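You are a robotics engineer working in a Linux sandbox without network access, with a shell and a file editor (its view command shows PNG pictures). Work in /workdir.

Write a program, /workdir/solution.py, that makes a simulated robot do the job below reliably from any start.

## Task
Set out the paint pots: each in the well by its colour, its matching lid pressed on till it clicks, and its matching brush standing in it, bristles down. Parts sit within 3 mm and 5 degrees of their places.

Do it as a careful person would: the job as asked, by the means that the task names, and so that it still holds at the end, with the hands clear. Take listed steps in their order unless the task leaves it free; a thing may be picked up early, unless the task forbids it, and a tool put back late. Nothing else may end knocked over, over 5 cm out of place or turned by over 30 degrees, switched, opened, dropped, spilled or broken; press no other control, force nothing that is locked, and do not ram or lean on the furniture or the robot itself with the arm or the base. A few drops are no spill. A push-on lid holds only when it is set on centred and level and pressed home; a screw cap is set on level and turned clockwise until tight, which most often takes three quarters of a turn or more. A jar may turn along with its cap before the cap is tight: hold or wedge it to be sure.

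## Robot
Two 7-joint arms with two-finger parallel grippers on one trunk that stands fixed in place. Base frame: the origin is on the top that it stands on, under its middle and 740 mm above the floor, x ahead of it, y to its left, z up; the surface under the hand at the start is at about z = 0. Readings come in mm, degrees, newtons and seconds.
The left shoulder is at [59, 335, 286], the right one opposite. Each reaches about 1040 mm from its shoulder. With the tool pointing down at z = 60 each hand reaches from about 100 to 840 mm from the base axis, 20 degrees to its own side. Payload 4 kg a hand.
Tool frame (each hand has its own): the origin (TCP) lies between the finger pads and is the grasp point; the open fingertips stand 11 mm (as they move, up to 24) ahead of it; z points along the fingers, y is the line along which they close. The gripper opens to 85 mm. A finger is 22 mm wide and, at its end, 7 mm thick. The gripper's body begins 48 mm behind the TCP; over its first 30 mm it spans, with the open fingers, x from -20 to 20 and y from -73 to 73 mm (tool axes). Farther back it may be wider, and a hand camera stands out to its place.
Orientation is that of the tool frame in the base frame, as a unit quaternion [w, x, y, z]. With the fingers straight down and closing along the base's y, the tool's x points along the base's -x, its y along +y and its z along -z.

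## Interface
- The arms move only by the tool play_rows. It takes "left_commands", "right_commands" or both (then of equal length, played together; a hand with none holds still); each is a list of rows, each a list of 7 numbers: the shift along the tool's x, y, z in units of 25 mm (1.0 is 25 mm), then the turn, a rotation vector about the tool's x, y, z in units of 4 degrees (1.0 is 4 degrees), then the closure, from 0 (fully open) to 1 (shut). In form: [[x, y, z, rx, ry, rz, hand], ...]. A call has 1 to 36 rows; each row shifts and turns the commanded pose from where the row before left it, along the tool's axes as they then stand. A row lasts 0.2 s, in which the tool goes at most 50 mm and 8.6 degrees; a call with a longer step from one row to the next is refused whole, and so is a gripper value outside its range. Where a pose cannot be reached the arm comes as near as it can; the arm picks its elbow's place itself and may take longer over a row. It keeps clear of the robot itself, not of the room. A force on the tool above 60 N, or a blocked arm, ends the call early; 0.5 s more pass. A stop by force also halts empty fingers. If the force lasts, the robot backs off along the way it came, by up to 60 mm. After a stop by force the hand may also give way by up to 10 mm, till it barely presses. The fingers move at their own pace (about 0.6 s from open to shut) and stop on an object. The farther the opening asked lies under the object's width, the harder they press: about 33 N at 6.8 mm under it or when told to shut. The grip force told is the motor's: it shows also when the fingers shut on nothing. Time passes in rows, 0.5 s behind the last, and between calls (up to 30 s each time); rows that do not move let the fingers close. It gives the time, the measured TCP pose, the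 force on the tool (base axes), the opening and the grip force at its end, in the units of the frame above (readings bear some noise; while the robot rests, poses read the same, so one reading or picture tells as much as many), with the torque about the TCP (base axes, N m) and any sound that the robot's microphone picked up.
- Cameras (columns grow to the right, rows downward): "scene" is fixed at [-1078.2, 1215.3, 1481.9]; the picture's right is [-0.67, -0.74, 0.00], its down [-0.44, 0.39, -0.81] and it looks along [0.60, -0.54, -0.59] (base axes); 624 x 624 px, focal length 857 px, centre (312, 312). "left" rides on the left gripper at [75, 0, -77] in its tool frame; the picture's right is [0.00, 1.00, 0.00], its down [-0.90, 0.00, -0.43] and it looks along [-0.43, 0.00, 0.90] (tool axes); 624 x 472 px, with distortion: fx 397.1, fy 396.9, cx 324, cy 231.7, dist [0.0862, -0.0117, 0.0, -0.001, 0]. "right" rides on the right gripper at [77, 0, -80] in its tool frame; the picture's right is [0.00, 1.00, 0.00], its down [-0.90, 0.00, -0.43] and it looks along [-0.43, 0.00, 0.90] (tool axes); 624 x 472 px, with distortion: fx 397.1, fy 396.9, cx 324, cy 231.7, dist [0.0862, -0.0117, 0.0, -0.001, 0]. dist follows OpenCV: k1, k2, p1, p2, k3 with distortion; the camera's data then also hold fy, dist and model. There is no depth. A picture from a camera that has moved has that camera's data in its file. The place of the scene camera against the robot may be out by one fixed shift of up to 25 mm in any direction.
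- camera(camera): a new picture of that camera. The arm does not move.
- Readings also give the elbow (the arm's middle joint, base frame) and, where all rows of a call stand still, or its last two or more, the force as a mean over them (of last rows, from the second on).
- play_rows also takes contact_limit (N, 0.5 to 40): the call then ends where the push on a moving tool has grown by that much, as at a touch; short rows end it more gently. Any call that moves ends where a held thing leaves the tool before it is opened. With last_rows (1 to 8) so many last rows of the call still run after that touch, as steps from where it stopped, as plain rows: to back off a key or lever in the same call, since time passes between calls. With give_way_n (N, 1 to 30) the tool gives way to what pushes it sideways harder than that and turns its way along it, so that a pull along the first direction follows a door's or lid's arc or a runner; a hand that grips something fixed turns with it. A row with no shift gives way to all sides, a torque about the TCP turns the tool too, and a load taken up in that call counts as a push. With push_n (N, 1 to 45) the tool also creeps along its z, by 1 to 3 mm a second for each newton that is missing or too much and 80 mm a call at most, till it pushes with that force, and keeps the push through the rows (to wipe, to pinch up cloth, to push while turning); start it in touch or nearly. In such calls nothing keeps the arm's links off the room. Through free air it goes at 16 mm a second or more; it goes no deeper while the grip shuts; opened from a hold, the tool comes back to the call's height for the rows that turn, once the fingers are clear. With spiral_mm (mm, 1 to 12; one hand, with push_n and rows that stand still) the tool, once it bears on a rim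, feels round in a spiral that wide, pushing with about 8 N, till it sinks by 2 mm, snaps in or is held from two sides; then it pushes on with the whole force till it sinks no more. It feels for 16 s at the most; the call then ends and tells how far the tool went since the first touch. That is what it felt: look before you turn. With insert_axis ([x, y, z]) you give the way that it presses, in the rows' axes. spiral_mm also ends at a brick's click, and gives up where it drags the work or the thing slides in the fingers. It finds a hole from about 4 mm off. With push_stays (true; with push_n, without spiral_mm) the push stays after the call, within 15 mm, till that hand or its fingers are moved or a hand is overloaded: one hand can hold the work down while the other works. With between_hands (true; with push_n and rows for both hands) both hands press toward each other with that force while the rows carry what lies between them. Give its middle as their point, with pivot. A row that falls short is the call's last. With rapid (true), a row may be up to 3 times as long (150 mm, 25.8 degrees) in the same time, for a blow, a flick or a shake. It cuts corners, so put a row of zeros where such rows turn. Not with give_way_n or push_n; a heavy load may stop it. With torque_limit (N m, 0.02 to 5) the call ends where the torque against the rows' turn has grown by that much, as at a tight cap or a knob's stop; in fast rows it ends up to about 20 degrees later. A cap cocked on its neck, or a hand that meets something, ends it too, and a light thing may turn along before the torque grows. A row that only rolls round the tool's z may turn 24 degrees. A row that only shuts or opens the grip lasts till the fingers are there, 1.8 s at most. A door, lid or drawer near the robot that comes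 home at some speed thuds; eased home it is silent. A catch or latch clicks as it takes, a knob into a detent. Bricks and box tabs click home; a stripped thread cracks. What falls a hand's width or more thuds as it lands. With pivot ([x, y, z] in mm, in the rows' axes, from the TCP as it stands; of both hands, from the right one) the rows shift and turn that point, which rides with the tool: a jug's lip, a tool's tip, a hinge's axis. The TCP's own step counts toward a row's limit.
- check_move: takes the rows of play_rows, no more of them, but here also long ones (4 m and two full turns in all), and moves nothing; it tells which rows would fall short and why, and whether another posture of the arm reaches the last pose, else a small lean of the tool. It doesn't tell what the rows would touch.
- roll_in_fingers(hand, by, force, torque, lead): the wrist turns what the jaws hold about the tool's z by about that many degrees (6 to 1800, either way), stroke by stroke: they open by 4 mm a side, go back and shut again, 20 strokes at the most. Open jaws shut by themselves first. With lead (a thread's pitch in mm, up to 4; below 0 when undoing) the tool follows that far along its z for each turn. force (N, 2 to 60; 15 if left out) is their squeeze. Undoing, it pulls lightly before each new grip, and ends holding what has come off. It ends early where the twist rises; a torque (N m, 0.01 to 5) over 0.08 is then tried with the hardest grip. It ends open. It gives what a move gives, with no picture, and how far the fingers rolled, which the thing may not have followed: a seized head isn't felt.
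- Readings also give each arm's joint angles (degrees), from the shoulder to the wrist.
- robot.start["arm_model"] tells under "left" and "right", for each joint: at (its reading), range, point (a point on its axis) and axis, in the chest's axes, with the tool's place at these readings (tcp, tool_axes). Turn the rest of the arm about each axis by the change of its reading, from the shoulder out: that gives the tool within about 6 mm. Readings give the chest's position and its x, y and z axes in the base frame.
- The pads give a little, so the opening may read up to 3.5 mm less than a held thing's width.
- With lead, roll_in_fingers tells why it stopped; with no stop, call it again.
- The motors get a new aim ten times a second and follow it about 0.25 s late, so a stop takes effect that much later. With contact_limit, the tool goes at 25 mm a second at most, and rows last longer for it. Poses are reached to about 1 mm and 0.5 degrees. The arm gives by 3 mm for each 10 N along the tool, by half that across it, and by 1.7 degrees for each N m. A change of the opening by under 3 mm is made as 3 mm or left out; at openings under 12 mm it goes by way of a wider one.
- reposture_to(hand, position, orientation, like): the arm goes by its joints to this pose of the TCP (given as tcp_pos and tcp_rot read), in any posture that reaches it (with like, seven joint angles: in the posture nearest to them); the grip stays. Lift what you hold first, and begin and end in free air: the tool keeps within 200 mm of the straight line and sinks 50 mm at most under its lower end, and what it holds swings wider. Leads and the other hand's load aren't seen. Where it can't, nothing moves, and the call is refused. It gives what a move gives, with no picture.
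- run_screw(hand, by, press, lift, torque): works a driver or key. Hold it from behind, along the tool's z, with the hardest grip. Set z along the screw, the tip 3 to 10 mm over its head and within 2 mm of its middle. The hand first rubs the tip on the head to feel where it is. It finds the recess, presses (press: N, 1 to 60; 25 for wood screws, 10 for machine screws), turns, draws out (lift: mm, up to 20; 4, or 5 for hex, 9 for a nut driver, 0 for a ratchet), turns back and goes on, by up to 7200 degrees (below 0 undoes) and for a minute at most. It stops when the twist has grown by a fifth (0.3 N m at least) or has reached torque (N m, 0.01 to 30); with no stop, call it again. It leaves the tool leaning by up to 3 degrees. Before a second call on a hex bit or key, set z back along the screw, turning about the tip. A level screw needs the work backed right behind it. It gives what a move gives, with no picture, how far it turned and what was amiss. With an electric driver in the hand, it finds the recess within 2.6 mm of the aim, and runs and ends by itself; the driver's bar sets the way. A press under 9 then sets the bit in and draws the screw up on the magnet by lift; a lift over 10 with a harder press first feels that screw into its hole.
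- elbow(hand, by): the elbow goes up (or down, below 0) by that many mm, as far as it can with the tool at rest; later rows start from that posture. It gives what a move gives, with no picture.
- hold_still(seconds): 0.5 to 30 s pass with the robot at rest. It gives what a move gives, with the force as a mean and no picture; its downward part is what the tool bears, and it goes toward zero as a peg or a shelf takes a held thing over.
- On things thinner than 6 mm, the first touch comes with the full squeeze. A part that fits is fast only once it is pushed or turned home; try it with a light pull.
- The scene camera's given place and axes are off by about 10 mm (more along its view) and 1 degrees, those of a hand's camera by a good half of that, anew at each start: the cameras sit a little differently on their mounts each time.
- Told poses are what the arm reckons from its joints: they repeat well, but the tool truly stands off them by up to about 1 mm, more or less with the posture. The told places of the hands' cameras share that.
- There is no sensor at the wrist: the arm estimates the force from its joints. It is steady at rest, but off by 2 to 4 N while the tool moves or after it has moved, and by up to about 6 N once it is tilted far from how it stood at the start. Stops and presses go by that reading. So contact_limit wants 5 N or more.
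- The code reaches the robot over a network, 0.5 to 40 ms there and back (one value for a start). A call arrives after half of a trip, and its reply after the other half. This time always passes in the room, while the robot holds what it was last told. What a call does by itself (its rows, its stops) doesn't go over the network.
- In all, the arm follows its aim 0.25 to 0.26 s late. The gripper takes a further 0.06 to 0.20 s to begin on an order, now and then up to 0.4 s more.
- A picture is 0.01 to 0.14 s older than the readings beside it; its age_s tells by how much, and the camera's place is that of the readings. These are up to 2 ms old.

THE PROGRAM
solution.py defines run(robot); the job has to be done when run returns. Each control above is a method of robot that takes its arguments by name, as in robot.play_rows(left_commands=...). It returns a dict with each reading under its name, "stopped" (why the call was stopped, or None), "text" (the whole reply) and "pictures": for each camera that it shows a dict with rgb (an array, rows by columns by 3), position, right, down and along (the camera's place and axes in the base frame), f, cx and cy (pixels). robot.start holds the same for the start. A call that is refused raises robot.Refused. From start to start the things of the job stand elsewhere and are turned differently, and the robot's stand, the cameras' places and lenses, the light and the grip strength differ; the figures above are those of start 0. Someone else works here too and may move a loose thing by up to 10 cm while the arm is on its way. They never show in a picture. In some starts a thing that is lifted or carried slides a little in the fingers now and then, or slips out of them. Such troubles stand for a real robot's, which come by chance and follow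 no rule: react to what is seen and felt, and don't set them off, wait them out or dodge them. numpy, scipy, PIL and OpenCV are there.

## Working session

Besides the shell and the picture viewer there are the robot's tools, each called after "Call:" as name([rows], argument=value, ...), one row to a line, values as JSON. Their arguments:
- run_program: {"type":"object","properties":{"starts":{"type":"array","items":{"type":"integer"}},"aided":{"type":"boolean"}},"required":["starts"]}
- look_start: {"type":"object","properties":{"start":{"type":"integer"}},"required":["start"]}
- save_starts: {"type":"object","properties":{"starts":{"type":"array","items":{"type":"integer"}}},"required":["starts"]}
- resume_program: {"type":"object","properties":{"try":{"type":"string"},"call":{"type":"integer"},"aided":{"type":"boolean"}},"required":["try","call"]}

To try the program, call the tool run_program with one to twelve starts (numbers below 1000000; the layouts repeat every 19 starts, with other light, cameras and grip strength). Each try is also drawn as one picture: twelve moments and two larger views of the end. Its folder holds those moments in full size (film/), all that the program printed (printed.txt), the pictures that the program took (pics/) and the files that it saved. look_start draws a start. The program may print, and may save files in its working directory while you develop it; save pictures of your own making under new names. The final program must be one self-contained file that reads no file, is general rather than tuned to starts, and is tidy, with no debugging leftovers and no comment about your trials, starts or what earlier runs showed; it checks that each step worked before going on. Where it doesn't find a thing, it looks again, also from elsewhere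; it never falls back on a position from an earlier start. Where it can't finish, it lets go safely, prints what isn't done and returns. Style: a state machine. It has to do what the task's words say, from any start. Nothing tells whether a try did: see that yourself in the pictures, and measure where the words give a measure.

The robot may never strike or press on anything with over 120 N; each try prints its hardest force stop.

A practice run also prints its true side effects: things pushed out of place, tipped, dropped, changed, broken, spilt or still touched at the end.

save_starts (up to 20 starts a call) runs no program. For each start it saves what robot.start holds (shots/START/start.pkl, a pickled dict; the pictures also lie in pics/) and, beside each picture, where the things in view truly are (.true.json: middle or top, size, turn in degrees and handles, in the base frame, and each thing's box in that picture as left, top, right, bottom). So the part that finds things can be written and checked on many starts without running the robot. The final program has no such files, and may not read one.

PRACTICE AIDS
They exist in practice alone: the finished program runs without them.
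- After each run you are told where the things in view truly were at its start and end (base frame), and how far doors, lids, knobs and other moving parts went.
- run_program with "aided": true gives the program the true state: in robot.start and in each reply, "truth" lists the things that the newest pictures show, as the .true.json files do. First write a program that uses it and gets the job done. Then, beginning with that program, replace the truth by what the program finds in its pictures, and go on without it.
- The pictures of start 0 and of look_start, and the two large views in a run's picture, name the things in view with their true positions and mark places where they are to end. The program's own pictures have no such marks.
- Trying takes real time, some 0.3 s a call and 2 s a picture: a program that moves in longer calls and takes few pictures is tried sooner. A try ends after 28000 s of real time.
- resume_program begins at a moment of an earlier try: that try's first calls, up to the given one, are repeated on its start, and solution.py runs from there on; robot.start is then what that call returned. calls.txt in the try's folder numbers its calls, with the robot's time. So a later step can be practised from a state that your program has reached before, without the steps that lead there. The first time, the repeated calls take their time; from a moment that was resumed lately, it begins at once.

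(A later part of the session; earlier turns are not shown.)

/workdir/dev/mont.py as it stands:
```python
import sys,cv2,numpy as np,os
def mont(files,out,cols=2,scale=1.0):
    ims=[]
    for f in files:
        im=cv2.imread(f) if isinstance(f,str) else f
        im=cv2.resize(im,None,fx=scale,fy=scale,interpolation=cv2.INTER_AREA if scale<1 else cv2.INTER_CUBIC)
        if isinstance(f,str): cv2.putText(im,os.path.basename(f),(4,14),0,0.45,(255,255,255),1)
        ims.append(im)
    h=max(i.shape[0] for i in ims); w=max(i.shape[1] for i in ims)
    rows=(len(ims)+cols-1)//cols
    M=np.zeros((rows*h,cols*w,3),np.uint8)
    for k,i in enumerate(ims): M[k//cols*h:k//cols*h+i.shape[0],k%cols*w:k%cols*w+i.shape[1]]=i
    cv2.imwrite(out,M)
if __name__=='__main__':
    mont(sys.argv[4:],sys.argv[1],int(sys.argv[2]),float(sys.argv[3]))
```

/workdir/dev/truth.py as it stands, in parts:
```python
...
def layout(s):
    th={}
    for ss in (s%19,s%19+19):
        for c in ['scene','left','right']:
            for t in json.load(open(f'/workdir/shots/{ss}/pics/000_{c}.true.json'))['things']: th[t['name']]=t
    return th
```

```bash
cd /workdir; cat dev/s2_arm.py; cat dev/u.py; cat dev/truth.py; cat dev/ba0.py
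```

```text
# ---------------------------------------------------------------- the arms and their reach

FULL_OPENING = 85.0
CAMERA_PLACE = np.array([76.0, 0.0, -78.0])             # in the tool's axes
EASY_ANGLES = np.array([135.0, 100.0, 135.0, 135.0, 135.0, 96.0, 135.0])
STOWED = np.array([0.0, -22.0, 0.0, 75.0, 0.0, 85.0, 90.0])
SOFT_GAP = 12.0                                         # clearance beyond which more is no better


def fingertip(opening):
    """How far the fingertips stand ahead of the TCP."""
    return 24.2 - 13.2 * ((opening - 8.0) / 77.0) ** 2


def hand_spheres(opening):
    """The hand and wrist as spheres (x, y, z, radius) in the tool's axes, safety margins included."""
    tip, y = fingertip(opening), opening / 2
    spheres = []
    for side in (-1, 1):
        spheres += [(x, side * (y + t), tip - z, 1.2) for x in (-11, 0, 11) for t in (0, 7) for z in (0, 7, 15, 25, 36)]
        spheres += [(x, side * (y + 13), tip - z, 1.5) for x in (-7, 7) for z in (7, 20, 34)]
        knuckle, link = np.array([y + 21, tip - 50]), np.array([57.0, -64 - 0.28 * opening])
        for x in (-8, 8):
            spheres.append((x, side * (y + 9), tip - 46, 10))
            spheres += [(x, side * a, b, 14) for a, b in np.linspace(knuckle, link, 4)]
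        spheres += [(0, side * 20, -68, 23), (0, side * 22, -90, 24), (-42, side * 8, -96, 19), (-42, side * 8, -110, 19)]
        spheres += [(64, side * 11, -151, 22), (64, side * 33, -151, 22)]
    spheres += [(0, 0, -68, 23), (80, 0, -98, 25), (73, 0, -83, 15), (52, 0, -116, 14)]
    spheres += [(0, 0, z, 45) for z in (-128, -155)] + [(0, 0, z, 52) for z in (-190, -230, -270, -315)]
    return np.array(spheres, float)


class Arm:
    """One arm's kinematics, taken from the robot's own model of it."""

    def __init__(self, start, hand):
        model, chest = start["arm_model"][hand], np.array(start["chest axes"]).T
        origin = np.array(start["chest position"])
        self.side = 1.0 if hand == "left" else -1.0
        self.zero, self.limits = np.array(model["at"]), np.array(model["range"])
        self.points = np.array(model["point"]) @ chest.T + origin
        self.joint_axes = unit(np.array(model["axis"]) @ chest.T)
        self.tcp, self.tool = chest @ model["tcp"] + origin, chest @ np.array(model["tool_axes"]).T
        tcp, self.upright_tool, points, axes = (a[0] for a in self.forward(np.zeros((1, 7))))
        self.signs = np.sign(axes.sum(axis=1))
        self.shoulder = np.array([*points[0, :2], points[1, 2]])
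        self.upper, self.fore, self.last = np.diff([points[1, 2], points[3, 2], points[5, 2], tcp[2]])
        self.column = Cylinder(self.shoulder * [1, 1, 0], self.shoulder + 50 * UP, 52)

    def forward(self, angles):
        """TCP, tool axes, joint points and joint axes for each row of joint angles."""
        rotation, shift = np.tile(np.eye(3), (len(angles), 1, 1)), np.zeros((len(angles), 3))
        points, axes = [], []
        for k in range(7):
            points.append(rotation @ self.points[k] + shift)
            axes.append(rotation @ self.joint_axes[k])
            rotation = rotation @ turn(self.joint_axes[k], angles[:, k] - self.zero[k])
            shift = points[-1] - rotation @ self.points[k]
        return rotation @ self.tcp + shift, rotation @ self.tool, np.stack(points, 1), np.stack(axes, 1)

    def inverse(self, position, axes, swivel, flip):
        """Joint angles (nan if out of reach) with the elbow swung by swivel and the wrist flipped or not."""
        def euler(m, other):
            a, b, c = np.degrees([np.arctan2(m[:, 1, 2], m[:, 0, 2]), np.arccos(np.clip(m[:, 2, 2], -1, 1)),
                                  np.arctan2(m[:, 2, 1], -m[:, 2, 0])])
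            other = np.abs(c) > 90 if other is None else other
            return (a + 180 * other + 180) % 360 - 180, np.where(other, -b, b), (c + 180 * other + 180) % 360 - 180

        line = position - self.last * axes[:, :, 2] - self.shoulder
        span, direction = np.linalg.norm(line, axis=1), unit(line)
        cosine = (span ** 2 - self.upper ** 2 - self.fore ** 2) / (2 * self.upper * self.fore)
        bend = np.degrees(np.arccos(np.clip(cosine, -1, 1)))
        out = apply(turn(direction, swivel), unit(UP - direction * direction[:, 2:]))
        along = (self.upper ** 2 - self.fore ** 2 + span ** 2) / (2 * span)
        z = unit(along[:, None] * direction + np.sqrt(np.maximum(self.upper ** 2 - along ** 2, 1))[:, None] * out)
        y = unit(np.cross(z, direction))
        upper = np.stack([np.cross(y, z), y, z], axis=2)
        wrist = (upper @ turn([0, 1, 0], bend)).transpose(0, 2, 1) @ axes @ self.upright_tool.T
        angles = np.stack([*euler(upper, None), bend, *euler(wrist, flip)], axis=1) * self.signs
        angles[np.abs(cosine) > 1] = np.nan
        return angles

    def follow(self, angles, position, axes):
        """The joint angles for nearby poses, reached with the least motion as the robot does it."""
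        for _ in range(4):
            tcp, tool, points, joint_axes = self.forward(angles)
            error = np.hstack([(position - tcp) / 300, Rotation.from_matrix(axes @ tool.transpose(0, 2, 1)).as_rotvec()])
            rate = np.concatenate([np.cross(joint_axes, tcp[:, None] - points) / 300, joint_axes], axis=2)
            normal = rate.transpose(0, 2, 1) @ rate + 1e-4 * np.eye(6)
            angles = angles + np.degrees(apply(rate, np.linalg.solve(normal, error[..., None])[..., 0]))
        return angles

    def strain(self, angles):
        """The cost of a posture: it grows near joint limits and singular postures."""
        spare = np.minimum(angles - self.limits[:, 0], self.limits[:, 1] - angles)
        cost = np.sum((np.maximum(np.abs(angles) - EASY_ANGLES, 0) / (self.limits[:, 1] - EASY_ANGLES)) ** 2, axis=1) * 4
        cost += (np.maximum(30 - np.abs(angles[:, 5]), 0) / 12) ** 2 + (np.maximum(35 - angles[:, 3], 0) / 12) ** 2
        cost += 0.5 * (angles[:, 5] < 0) + np.abs(angles[:, 2]) / 100
        return np.where(np.all(spare > [6, 6, 6, 2, 6, 4, 6], axis=1), cost, np.inf)

    def solids(self, angles):
        """The arm as an obstacle for the other one."""
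        tcp, tool, points, _ = (a[0] for a in self.forward(angles[None]))
        links = [(self.shoulder, points[3], 65), (points[3], points[5], 60), (points[5], tcp + 25 * tool[:, 2], 95)]
        return [self.column] + [Cylinder(a - 45 * unit(b - a), b + 45 * unit(b - a), r) for a, b, r in links]

    def clearance(self, angles, spheres, solids, position=None, axes=None):
        """The least gap to the solids, and to the arm itself, in each posture (up to SOFT_GAP)."""
        tcp, tool, points, _ = self.forward(angles)
        if position is not None:
            tcp, tool = position, axes
        centres, radii = tcp[:, None] + spheres[:, :3] @ tool.transpose(0, 2, 1), spheres[:, 3]
        gap = (distance_to(solids + [self.column], centres, radii + SOFT_GAP) - radii).min(axis=1)
        shoulder, elbow, wrist = self.shoulder, points[:, 3, None], points[:, 5, None]
        share = np.linspace(0.15, 1, 7)[:, None]
        links = np.concatenate([shoulder + share * (elbow - shoulder), elbow + share[:-1] * (wrist - elbow)], axis=1)
        thick = np.array([68.0] * 5 + [78.0] * 3 + [64.0] * 5)
        gap = np.minimum(gap, (distance_to(solids, links, thick + SOFT_GAP) - thick).min(axis=1))
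        offset, direction = centres - shoulder, unit(elbow - shoulder)
        along = np.clip(np.sum(offset * direction, axis=2), 0, self.upper)
        return np.minimum(gap, (np.linalg.norm(offset - along[..., None] * direction, axis=2) - radii - 55).min(axis=1))

    def postures(self, position, axes, spheres, solids):
        """The best posture for each pose, and its cost (infinite where there is none)."""
        count = len(position)
        best, cost = np.zeros((count, 7)), np.full(count, np.inf)
        for swivel in (0.0, -18.0, 18.0, -36.0, 36.0):
            for flip in (False, True):
                todo = np.flatnonzero(cost > abs(swivel) / 20 + 0.5 * flip)
                if not len(todo):
                    continue
                angles = self.inverse(position[todo], axes[todo], np.full(len(todo), swivel), flip)
                trial = self.strain(np.nan_to_num(angles, nan=999.0)) + abs(swivel) / 30
                keep = trial < cost[todo]
                todo, angles, trial = todo[keep], angles[keep], trial[keep]
                if len(todo):
                    trial += crowding(self.clearance(angles, spheres, solids, position[todo], axes[todo]))
                    keep = trial < cost[todo]
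                    best[todo[keep]], cost[todo[keep]] = angles[keep], trial[keep]
        return best, cost


def crowding(gap):
    return np.where(gap < 0, np.inf, 1.5 * (1 - gap / SOFT_GAP) ** 2)


def hand_clearance(position, axes, spheres, solids):
    centres, radii = position[:, None] + spheres[:, :3] @ axes.transpose(0, 2, 1), spheres[:, 3]
    return (distance_to(solids, centres, radii + SOFT_GAP) - radii).min(axis=1)

import numpy as np,cv2,json,pickle,glob,sys,os
np.set_printoptions(precision=2,suppress=True,linewidth=160)
sys.path.insert(0,'/workdir/dev')
from mont import mont
def load(f):
    d=json.load(open(f[:-4]+'.json')); d={k:(np.array(v) if isinstance(v,list) else v) for k,v in d.items()}
    d['rgb']=cv2.imread(f)[...,::-1].copy(); return d
def axes(c): return np.array([c['right'],c['down'],c['along']])
def proj(c,P):
    X=(np.asarray(P,float)-c['position'])@axes(c).T
    x=X[...,0]/X[...,2];y=X[...,1]/X[...,2]
    if 'dist' in c:
        k1,k2,p1,p2,k3=c['dist'];r=x*x+y*y;g=1+r*(k1+r*(k2+r*k3))
        x,y=x*g+2*p1*x*y+p2*(r+2*x*x),y*g+p1*(r+2*y*y)+2*p2*x*y
    return np.stack([x*c['f']+c['cx'],y*c.get('fy',c['f'])+c['cy']],-1)
def ray(c,uv):
    K=np.array([[c['f'],0,c['cx']],[0,c.get('fy',c['f']),c['cy']],[0,0,1]])
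    n=cv2.undistortPoints(np.array(uv,float).reshape(-1,1,2),K,np.array(c.get('dist',np.zeros(5)),float)).reshape(-1,2)
    return np.c_[n,np.ones(len(n))]@axes(c)
def onz(c,uv,z):
    d=ray(c,uv); return c['position']+d*((z-c['position'][2])/d[:,2])[:,None]
def warp(c,O,U,V,w,h):
    j,i=np.meshgrid(np.arange(w),np.arange(h)); P=np.array(O)+j[...,None]*np.array(U)+i[...,None]*np.array(V)
    uv=proj(c,P).astype(np.float32); X=(P-c['position'])@axes(c).T; uv[(X[...,2]<=0)|(np.hypot(X[...,0],X[...,1])>1.3*X[...,2])]=-9
    return cv2.remap(c['rgb'],uv[...,0],uv[...,1],cv2.INTER_LINEAR)[...,::-1].copy()
import json,pickle
TRAY_Y={}
def layout(s):
    th={}
    for ss in (s%19,s%19+19):
        for c in ['scene','left','right']:
            for t in json.load(open(f'/workdir/shots/{ss}/pics/000_{c}.true.json'))['things']: th[t['name']]=t
    return th
exec(open('/workdir/dev/u.py').read())
from scipy.spatial.transform import Rotation as Rot
from scipy.optimize import least_squares
P='runs/004_start16/pics/'
fs=sorted(glob.glob(P+'*.png'))[3:27]
cams=[load(f) for f in fs]; hands=[0 if 'left' in f else 1 for f in fs]
for c in cams: c['im']=cv2.GaussianBlur(c['rgb'].astype(np.float32),(0,0),0.7)
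def adj(c,e):
    A=axes(c); d=dict(c); A2=Rot.from_rotvec(np.radians(e[3:6])).as_matrix().T@A
    d['right'],d['down'],d['along']=A2; d['position']=c['position']+e[:3]@A; return d
a=np.linspace(0,2*np.pi,40,endpoint=False)
def model(g):
    x,y,yaw,z,pitch,r,dx,da,db,x0,x1,hl=g
    pts=[];tan=[]
    for k in range(4):
        yy=(k-1.5)*pitch
        pts.append(np.c_[r*np.cos(a),yy+r*np.sin(a)]);tan.append(np.c_[-np.sin(a),np.cos(a)])
        pts.append(np.c_[dx+da*np.cos(a),yy+db*np.sin(a)]);tan.append(np.c_[-da*np.sin(a),db*np.cos(a)]/15)
    t=np.linspace(-150,150,30)
    for xx in (x0,x1): pts.append(np.c_[0*t+xx,t]);tan.append(np.c_[0*t,0*t+1])
    t=np.linspace(-50,30,10)
    for yy in (-hl,hl): pts.append(np.c_[t,0*t+yy]);tan.append(np.c_[0*t+1,0*t])
    R=Rot.from_euler('z',yaw,degrees=True).as_matrix()
    pts=np.vstack(pts);tan=np.vstack(tan)
    return np.c_[pts,0*pts[:,0]]@R.T+[x,y,z],np.c_[tan,0*pts[:,0]]@R.T
def search(c,Pt,T,w):
    u=proj(c,Pt);t=proj(c,Pt+T*.1)-u;t/=np.linalg.norm(t,axis=1)[:,None];n=np.c_[t[:,1],-t[:,0]]
    s=np.arange(-w-1,w+1.01,.5);q=(u[:,None]+s[None,:,None]*n[:,None]).astype(np.float32)
    pr=cv2.remap(c['im'],q[...,0],q[...,1],cv2.INTER_CUBIC)
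    g=np.linalg.norm(pr[:,2:]-pr[:,:-2],axis=2);k=g[:,1:-1].argmax(1)+1;i=np.arange(len(k))
    d=s[k+1]+.25*(g[i,k-1]-g[i,k+1])/(g[i,k-1]-2*g[i,k]+g[i,k+1]-1e-6)
    ok=(u[:,0]>8)&(u[:,0]<616)&(u[:,1]>8)&(u[:,1]<290)&(g[i,k]>5)&(k>1)&(k<g.shape[1]-2)
    return u+d[:,None]*n,n,ok
g=np.array([311,20,0,32,80,25.5,-44,10.5,17,-60,40,165.]);E=np.zeros((2,6));V=np.zeros((len(cams),3));I=np.zeros(3)
def cam(k,E,V,I):
    c=adj(cams[k],E[hands[k]]);c['position']=c['position']+V[k];c['f']=c['f']*(1+I[0]/100);c['fy']=c['fy']*(1+I[0]/100);return c
for it,w in enumerate((9,7,5,3,2,2)):
    Pt,T=model(g);obs=[search(cam(k,E,V,I),Pt,T,w) for k in range(len(cams))]
    def res(v):
        g,E,V,I=v[:12],v[12:24].reshape(2,6),v[24:-3].reshape(-1,3),v[-3:];Pt,T=model(g);r=[]
        for k,(u,n,ok) in enumerate(obs): r.append(((proj(cam(k,E,V,I),Pt[ok])-u[ok])*n[ok]).sum(1))
        return np.r_[np.concatenate(r),V.ravel()*(2 if it>3 else 50),I*1,(g-g0)*(10 if it<2 else 0)*([0,0,0]+[1]*9)]
    g0=g.copy()
    o=least_squares(res,np.r_[g,E.ravel(),V.ravel(),I],loss='soft_l1',f_scale=.4,max_nfev=15);v=o.x
    g,E,V,I=v[:12],v[12:24].reshape(2,6),v[24:-3].reshape(-1,3),v[-3:]
    print(g,np.median(np.abs(o.fun)),I)
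print(E);print(V.T)
```

View /workdir/start0/pics/000_scene.png

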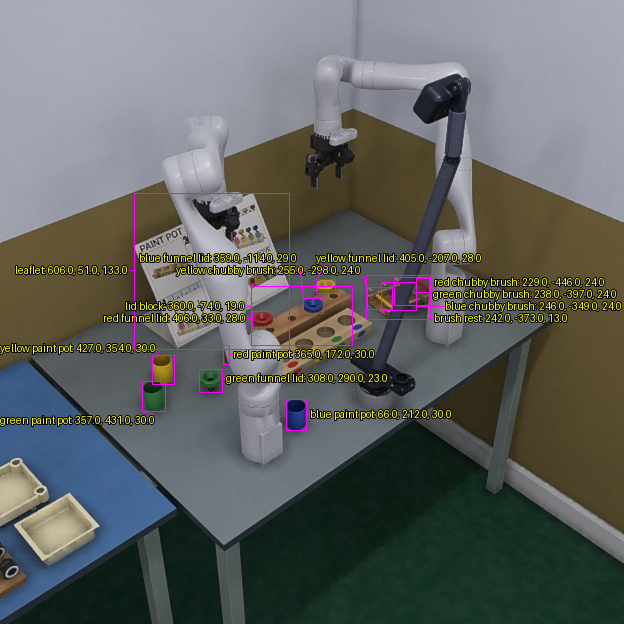

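```bash
cd /workdir; python3 - <<'E'
import sys; sys.path.insert(0,'dev')
from truth import layout
import json
print(json.dumps(layout(0)['red pot'] if 'red pot' in layout(0) else list(layout(0).values())[0]))
for s in range(19):
    th=layout(s)
    out=[]
    for n,t in th.items():
        c=t.get('centre') or t.get('middle') or t.get('top')
        out.append(n)
    if s==0: print(out); print(th)
E
ls runs runs/*/; cat dev/base0.py dev/p4.py
```

```text
{"name": "red paint pot", "centre": [365.0, 172.0, 30.0], "size": [50.0, 50.0, 60.0], "yaw": -107.0, "tilt": 0, "foot_top_z": [0.0, 60.0]}
['red paint pot', 'red chubby brush', 'yellow paint pot', 'yellow chubby brush', 'green paint pot', 'green chubby brush', 'blue paint pot', 'blue chubby brush', 'red funnel lid', 'yellow funnel lid', 'green funnel lid', 'blue funnel lid', 'leaflet', 'lid block', 'brush rest']
{'red paint pot': {'name': 'red paint pot', 'centre': [365.0, 172.0, 30.0], 'size': [50.0, 50.0, 60.0], 'yaw': -107.0, 'tilt': 0, 'foot_top_z': [0.0, 60.0]}, 'red chubby brush': {'name': 'red chubby brush', 'centre': [229.0, -446.0, 24.0], 'size': [11.0, 11.0, 160.0], 'yaw': -100.0, 'tilt': 90, 'foot_top_z': [18.0, 31.0]}, 'yellow paint pot': {'name': 'yellow paint pot', 'centre': [427.0, 354.0, 30.0], 'size': [50.0, 50.0, 60.0], 'yaw': -87.0, 'tilt': 0, 'foot_top_z': [0.0, 60.0]}, 'yellow chubby brush': {'name': 'yellow chubby brush', 'centre': [255.0, -298.0, 24.0], 'size': [11.0, 11.0, 160.0], 'yaw': -100.0, 'tilt': 90, 'foot_top_z': [18.0, 31.0]}, 'green paint pot': {'name': 'green paint pot', 'centre': [357.0, 431.0, 30.0], 'size': [50.0, 50.0, 60.0], 'yaw': 91.0, 'tilt': 0, 'foot_top_z': [0.0, 60.0]}, 'green chubby brush': {'name': 'green chubby brush', 'centre': [238.0, -397.0, 24.0], 'size': [11.0, 11.0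, 160.0], 'yaw': -100.0, 'tilt': 90, 'foot_top_z': [18.0, 31.0]}, 'blue paint pot': {'name': 'blue paint pot', 'centre': [66.0, 212.0, 30.0], 'size': [50.0, 50.0, 60.0], 'yaw': 81.0, 'tilt': 0, 'foot_top_z': [0.0, 60.0]}, 'blue chubby brush': {'name': 'blue chubby brush', 'centre': [246.0, -349.0, 24.0], 'size': [11.0, 11.0, 160.0], 'yaw': -100.0, 'tilt': 90, 'foot_top_z': [18.0, 31.0]}, 'red funnel lid': {'name': 'red funnel lid', 'centre': [406.0, 33.0, 28.0], 'size': [57.0, 57.0, 45.0], 'yaw': 12.0, 'tilt': 4, 'foot_top_z': [3.0, 53.0], 'box': [641, 30, 656, 82]}, 'yellow funnel lid': {'name': 'yellow funnel lid', 'centre': [405.0, -207.0, 28.0], 'size': [57.0, 57.0, 45.0], 'yaw': 158.0, 'tilt': 4, 'foot_top_z': [3.0, 53.0], 'box': [349, 13, 421, 92]}, 'green funnel lid': {'name': 'green funnel lid', 'centre': [308.0, 290.0, 23.0], 'size': [57.0, 57.0, 45.0], 'yaw': -109.0, 'tilt': 0, 'foot_top_z': [0.0, 45.0]}, 'blue funnel lid': {'name': 'blue funnel lid', 'centre': [359.0, -114.0, 29.0], 'size': [57.0, 57.0, 45.0], 'yaw': -90.0, 'tilt': 0, 'foot_top_z': [6.0, 51.0], 'box': [469, -16, 553, 27]}, 'leaflet': {'name': 'leaflet', 'centre': [606.0, 51.0, 133.0], 'size': [420.0, 193.0, 265.0], 'yaw': -88.0, 'tilt': 0, 'foot_top_z': [0.0, 265.0], 'box': [404, 161, 658, 484]}, 'lid block': {'name': 'lid block', 'centre': [360.0, -74.0, 19.0], 'size': [320.0, 70.0, 38.0], 'yaw': -90.0, 'tilt': 0, 'foot_top_z': [0.0, 38.0], 'box': [348, -21, 658, 38]}, 'brush rest': {'name': 'brush rest', 'centre': [242.0, -373.0, 13.0], 'size': [200.0, 110.0, 26.0], 'yaw': -100.0, 'tilt': 0, 'foot_top_z': [0.0, 26.0]}}
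runs:
002_start1
004_start16
005_start16
006_start11

runs/002_start1/:
calls.txt
film
film.png
pics
printed.txt
shots.pkl
solution.py

runs/004_start16/:
calls.txt
film
film.png
pics
printed.txt
shots.pkl
solution.py

runs/005_start16/:
calls.txt
film
film.png
pics
printed.txt
solution.py

runs/006_start11/:
calls.txt
film
film.png
log.pkl
pics
printed.txt
solution.py
import numpy as np, time, pickle
from scipy.spatial.transform import Rotation as Rot
def quat_R(q): return Rot.from_quat([q[1],q[2],q[3],q[0]]).as_matrix()
DOWN=np.diag([-1.,1,-1])
def Rz(d): return Rot.from_euler('z',d,degrees=True).as_matrix()
def Ry(d): return Rot.from_euler('y',d,degrees=True).as_matrix()
def Rx(d): return Rot.from_euler('x',d,degrees=True).as_matrix()
class B:
    def __init__(s,robot):
        s.r=robot; s.last=robot.start; s.g={'left':0.,'right':0.}; s.shots=[]
    def pose(s,h): return np.array(s.last[h+'_tcp_pos'],float),quat_R(s.last[h+'_tcp_rot'])
    def rows(s,p0,R0,p1,R1,g,step=40,ang=7):
        rv=Rot.from_matrix(R0.T@R1).as_rotvec(); n=max(1,int(np.ceil(max(np.linalg.norm(p1-p0)/step,np.degrees(np.linalg.norm(rv))/ang))))
        out=[]
        for i in range(n):
            R=R0@Rot.from_rotvec(rv*i/n).as_matrix()
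            out.append([*(R.T@(p1-p0)/n/25),*(np.degrees(rv)/n/4),g])
        return [[float(v) for v in r] for r in out]
    def go(s,h,p,R=None,g=None,step=40,ang=7,say=True,**kw):
        p0,R0=s.pose(h); R=R0 if R is None else R
        if g is not None: s.g[h]=g
        rows=s.rows(p0,R0,np.array(p,float),R,s.g[h],step,ang)
        for i in range(0,len(rows),36):
            t=time.time()
            s.last=s.r.play_rows(**{h+'_commands':rows[i:i+36]},**kw)
            if s.last['stopped']: break
        p1,R1=s.pose(h)
        if say: print(h,'go',np.round(p,1),'err',np.round(p1-p,1),np.round(np.degrees(Rot.from_matrix(R1@R.T).as_rotvec()),2),s.last['stopped'],'F',s.last[h+'_ft_force'],'w',s.last[h+'_gripper_width'],'q',s.last[h+'_joint angles'],'t',s.last['clock'],list(s.last.get('pictures',{})))
        return s.last
    def grip(s,h,g):
        s.g[h]=g; s.last=s.r.play_rows(**{h+'_commands':[[0,0,0,0,0,0,g]]})
        print(h,'grip',g,s.last[h+'_gripper_width'],s.last[h+'_grip_force'],s.last[h+'_ft_force'],s.last['clock'])
    def pic(s,c):
        r=s.r.camera(camera=c); s.shots.append((c,r)); return r
    def save(s): pickle.dump(s.shots,open('shots.pkl','wb'))
def run(robot):
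    b=B(robot); h='left'; rng=np.random.default_rng(1); log=[]
    rp(b,'right',[250,-480,350],tool_R(90))
    for k in range(10):
        p=np.array([330,150,300.]); yaw=rng.uniform(60,220); 
        rp(b,h,p,tool_R(yaw),rng.uniform(-25,25))
        for j in range(5):
            for _ in range(200):
                p=np.array([rng.uniform(230,420),rng.uniform(-100,450),rng.uniform(230,380)]); y2=yaw+rng.uniform(-70,70); R=tool_R(y2,rng.uniform(-60,60),rng.uniform(-10,10))
                q=srs(h,p,R)
                if q is not None and q[3]<140 and abs(q[5])<112 and abs(q[6])<165: break
            yaw=y2
            q0=b.last[h+'_joint angles']; p0,R0=b.pose(h); t0=b.last['clock']
            r=b.go(h,p,R,say=False,step=rng.choice([20,45]),ang=8)
            log.append((q0,p0,R0,p,R,b.last[h+'_joint angles'],b.pose(h),b.last['clock']-t0,[l for l in r['text'].split('\n') if 'reach' in l or 'stop' in l]))
            if j==4:
                q0=b.last[h+'_joint angles']; b.last=robot.play_rows(left_commands=[[0]*7]*10); print('still',q0,b.last[h+'_joint angles'])
    pickle.dump(log,open('log.pkl','wb'))
```

```bash
cd /workdir; cat > dev/tab.py <<'E'
import sys; sys.path.insert(0,'dev')
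from truth import layout
for s in range(19):
    th=layout(s)
    f=lambda n:(lambda t:'%d,%d,%d/%d/%d'%(*t['centre'],t['yaw'],t['tilt']))(th[n]) if n in th else '-'
    g=lambda n:(lambda t:'%d,%d'%(*t['centre'][:2],))(th[n]) if n in th else '-'
    print(s,'blk',f('lid block'),'rest',f('brush rest'),'leaf',f('leaflet'))
    print('   pots',*[g(c+' paint pot') for c in ('red','yellow','green','blue')],' lids',*[f(c+' funnel lid') for c in ('red','yellow','green','blue')])
E
python3 dev/tab.py; ls runs/002_start1/pics | head -50; ls runs/005_start16/pics/*.png
```

```text
0 blk 360,-74,19/-90/0 rest 242,-373,13/-100/0 leaf 606,51,133/-88/0
   pots 365,172 427,354 357,431 66,212  lids 406,33,28/12/4 405,-207,28/158/4 308,290,23/-109/0 359,-114,29/-90/0
1 blk 325,-104,19/-93/0 rest 306,-396,13/-98/0 leaf 533,-79,133/-90/0
   pots 364,212 209,261 208,361 175,162  lids 392,-54,20/-106/60 318,-224,29/-93/0 305,103,29/-172/90 323,-144,29/-93/0
2 blk 441,-29,19/-78/0 rest 258,-341,13/-60/0 leaf 653,-61,133/-84/0
   pots 486,256 395,317 193,411 265,251  lids 432,10,29/-78/0 476,-213,20/107/60 477,104,20/-103/60 449,-68,29/-78/0
3 blk 430,20,19/-90/0 rest 222,-283,13/-85/0 leaf 645,9,133/-98/0
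   pots 427,255 377,406 275,420 212,306  lids 430,60,29/-90/0 408,-180,23/-167/0 430,140,29/-90/0 430,-20,29/-90/0
4 blk 451,-131,19/-90/0 rest 328,-512,13/-118/0 leaf 653,-198,133/-94/0
   pots 354,84 225,301 55,194 166,-54  lids 452,-91,29/-90/0 451,-251,29/-90/0 446,62,20/-136/60 451,-171,29/-90/0
5 blk 430,-80,19/-90/0 rest 227,-359,13/-122/0 leaf 666,-146,133/-91/0
   pots 387,145 236,248 246,365 140,51  lids 384,-9,28/-113/3 384,-142,28/6/4 493,62,20/-139/60 476,-71,28/-35/4
6 blk 459,-240,19/-93/0 rest 207,-491,13/-55/0 leaf 648,-148,133/-96/0
   pots 440,48 451,142 268,299 171,136  lids 461,-200,29/-93/0 453,-360,29/-93/0 466,-120,29/-93/0 457,-280,29/-93/0
7 blk 405,94,19/-83/0 rest 297,-298,13/-92/0 leaf 637,28,133/-92/0
   pots 337,322 418,476 153,365 161,210  lids 401,134,29/-83/0 413,-94,20/147/61 391,213,29/-83/0 476,3,20/133/60
8 blk 408,24,19/-94/0 rest 259,-340,13/-117/0 leaf 631,-73,133/-90/0
   pots 399,241 358,414 196,380 172,201  lids 410,64,29/-94/0 451,-243,23/32/0 416,144,29/-94/0 457,-93,20/-139/60
9 blk 416,6,19/-88/0 rest 260,-334,13/-120/0 leaf 672,32,133/-92/0
   pots 464,256 406,381 361,297 136,150  lids 415,46,29/-88/0 472,-182,23/167/0 479,138,20/79/61 479,-72,20/-106/61
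10 blk 358,60,19/-95/0 rest 224,-297,13/-75/0 leaf 587,179,133/-93/0
   pots 300,283 368,378 87,443 80,197  lids 362,100,29/-95/0 412,-69,20/-154/60 400,273,23/28/0 355,20,29/-95/0
11 blk 397,-207,19/-88/0 rest 230,-502,13/-72/0 leaf 660,-249,133/-87/0
   pots 389,86 511,90 167,157 135,-45  lids 396,-167,29/-88/0 505,-339,23/0/0 494,-58,23/175/0 398,-247,29/-88/0
12 blk 398,20,19/-88/0 rest 378,-280,13/-70/0 leaf 637,8,133/-95/0
   pots 366,261 282,272 254,445 161,257  lids 463,84,20/-43/60 402,-100,29/-88/0 394,140,29/-88/0 399,-20,29/-88/0
13 blk 330,-130,19/-90/0 rest 166,-474,13/-95/0 leaf 554,-85,133/-88/0
   pots 320,194 346,307 53,192 182,159  lids 400,-49,23/-89/0 330,-250,29/-90/0 292,112,23/97/0 330,-170,29/-90/0
14 blk 413,6,19/-91/0 rest 396,-300,13/-94/0 leaf 653,79,133/-85/0
   pots 309,233 481,345 337,312 93,188  lids 414,46,29/-91/0 456,-133,27/-46/4 443,225,23/-142/0 412,-34,29/-91/0
15 blk 366,-178,19/-97/0 rest 350,-471,13/-101/0 leaf 618,-126,133/-91/0
   pots 235,98 261,237 117,227 98,78  lids 419,-130,28/-73/4 351,-297,29/-97/0 401,81,23/159/0 361,-218,29/-97/0
16 blk 450,-4,19/-82/0 rest 400,-347,13/-122/0 leaf 649,-18,133/-86/0
   pots 371,304 224,459 328,425 235,240  lids 444,36,29/-82/0 465,-123,29/-82/0 434,115,29/-82/0 455,-43,29/-82/0
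17 blk 474,-2,19/-90/0 rest 302,-357,13/-58/0 leaf 631,-21,133/-92/0
   pots 390,259 514,368 350,444 304,273  lids 474,38,29/-90/0 474,-122,29/-90/0 473,221,23/-173/0 474,-42,29/-90/0
18 blk 404,-48,19/-79/0 rest 262,-397,13/-59/0 leaf 627,-95,133/-91/0
   pots 396,245 310,409 149,379 286,321  lids 396,-9,29/-79/0 428,-165,29/-79/0 307,222,23/-155/0 412,-87,29/-79/0
000_left.json
000_left.png
000_right.json
000_right.png
000_scene.json
000_scene.png
002_left.json
002_left.png
007_left.json
007_left.png
009_left.json
009_left.png
011_left.json
011_left.png
013_left.json
013_left.png
017_left.json
017_left.png
019_left.json
019_left.png
022_left.json
022_left.png
025_right.json
025_right.png
027_right.json
027_right.png
031_right.json
031_right.png
035_right.json
035_right.png
037_right.json
037_right.png
039_right.json
039_right.png
041_right.json
041_right.png
044_right.json
044_right.png
045_scene.json
045_scene.png
runs/005_start16/pics/000_left.png
runs/005_start16/pics/000_right.png
runs/005_start16/pics/000_scene.png
runs/005_start16/pics/004_left.png
runs/005_start16/pics/007_left.png
runs/005_start16/pics/012_left.png
runs/005_start16/pics/015_left.png
runs/005_start16/pics/018_left.png
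runs/005_start16/pics/020_left.png
runs/005_start16/pics/026_left.png
runs/005_start16/pics/030_left.png
runs/005_start16/pics/033_left.png
runs/005_start16/pics/035_left.png
runs/005_start16/pics/037_left.png
runs/005_start16/pics/040_left.png
runs/005_start16/pics/042_left.png
runs/005_start16/pics/044_left.png
runs/005_start16/pics/047_left.png
runs/005_start16/pics/051_left.png
runs/005_start16/pics/054_left.png
runs/005_start16/pics/059_left.png
runs/005_start16/pics/061_left.png
runs/005_start16/pics/064_left.png
runs/005_start16/pics/066_left.png
runs/005_start16/pics/072_left.png
runs/005_start16/pics/076_left.png
runs/005_start16/pics/079_left.png
runs/005_start16/pics/082_left.png
runs/005_start16/pics/084_left.png
runs/005_start16/pics/092_right.png
runs/005_start16/pics/095_right.png
runs/005_start16/pics/097_right.png
runs/005_start16/pics/100_right.png
runs/005_start16/pics/102_right.png
runs/005_start16/pics/104_right.png
runs/005_start16/pics/107_right.png
runs/005_start16/pics/110_right.png
runs/005_start16/pics/115_right.png
runs/005_start16/pics/118_right.png
runs/005_start16/pics/120_right.png
runs/005_start16/pics/122_right.png
runs/005_start16/pics/125_right.png
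runs/005_start16/pics/127_right.png
runs/005_start16/pics/129_right.png
runs/005_start16/pics/133_right.png
runs/005_start16/pics/134_scene.png
```

```bash
cd /workdir; python3 dev/mont.py v/a.png 3 0.85 runs/002_start1/pics/{007_left,011_left,017_left,022_left,027_right,035_right}.png; python3 dev/mont.py v/b.png 3 0.85 runs/005_start16/pics/{012,018,020,040,044,051}_left.png
```

```text
(no output)
```

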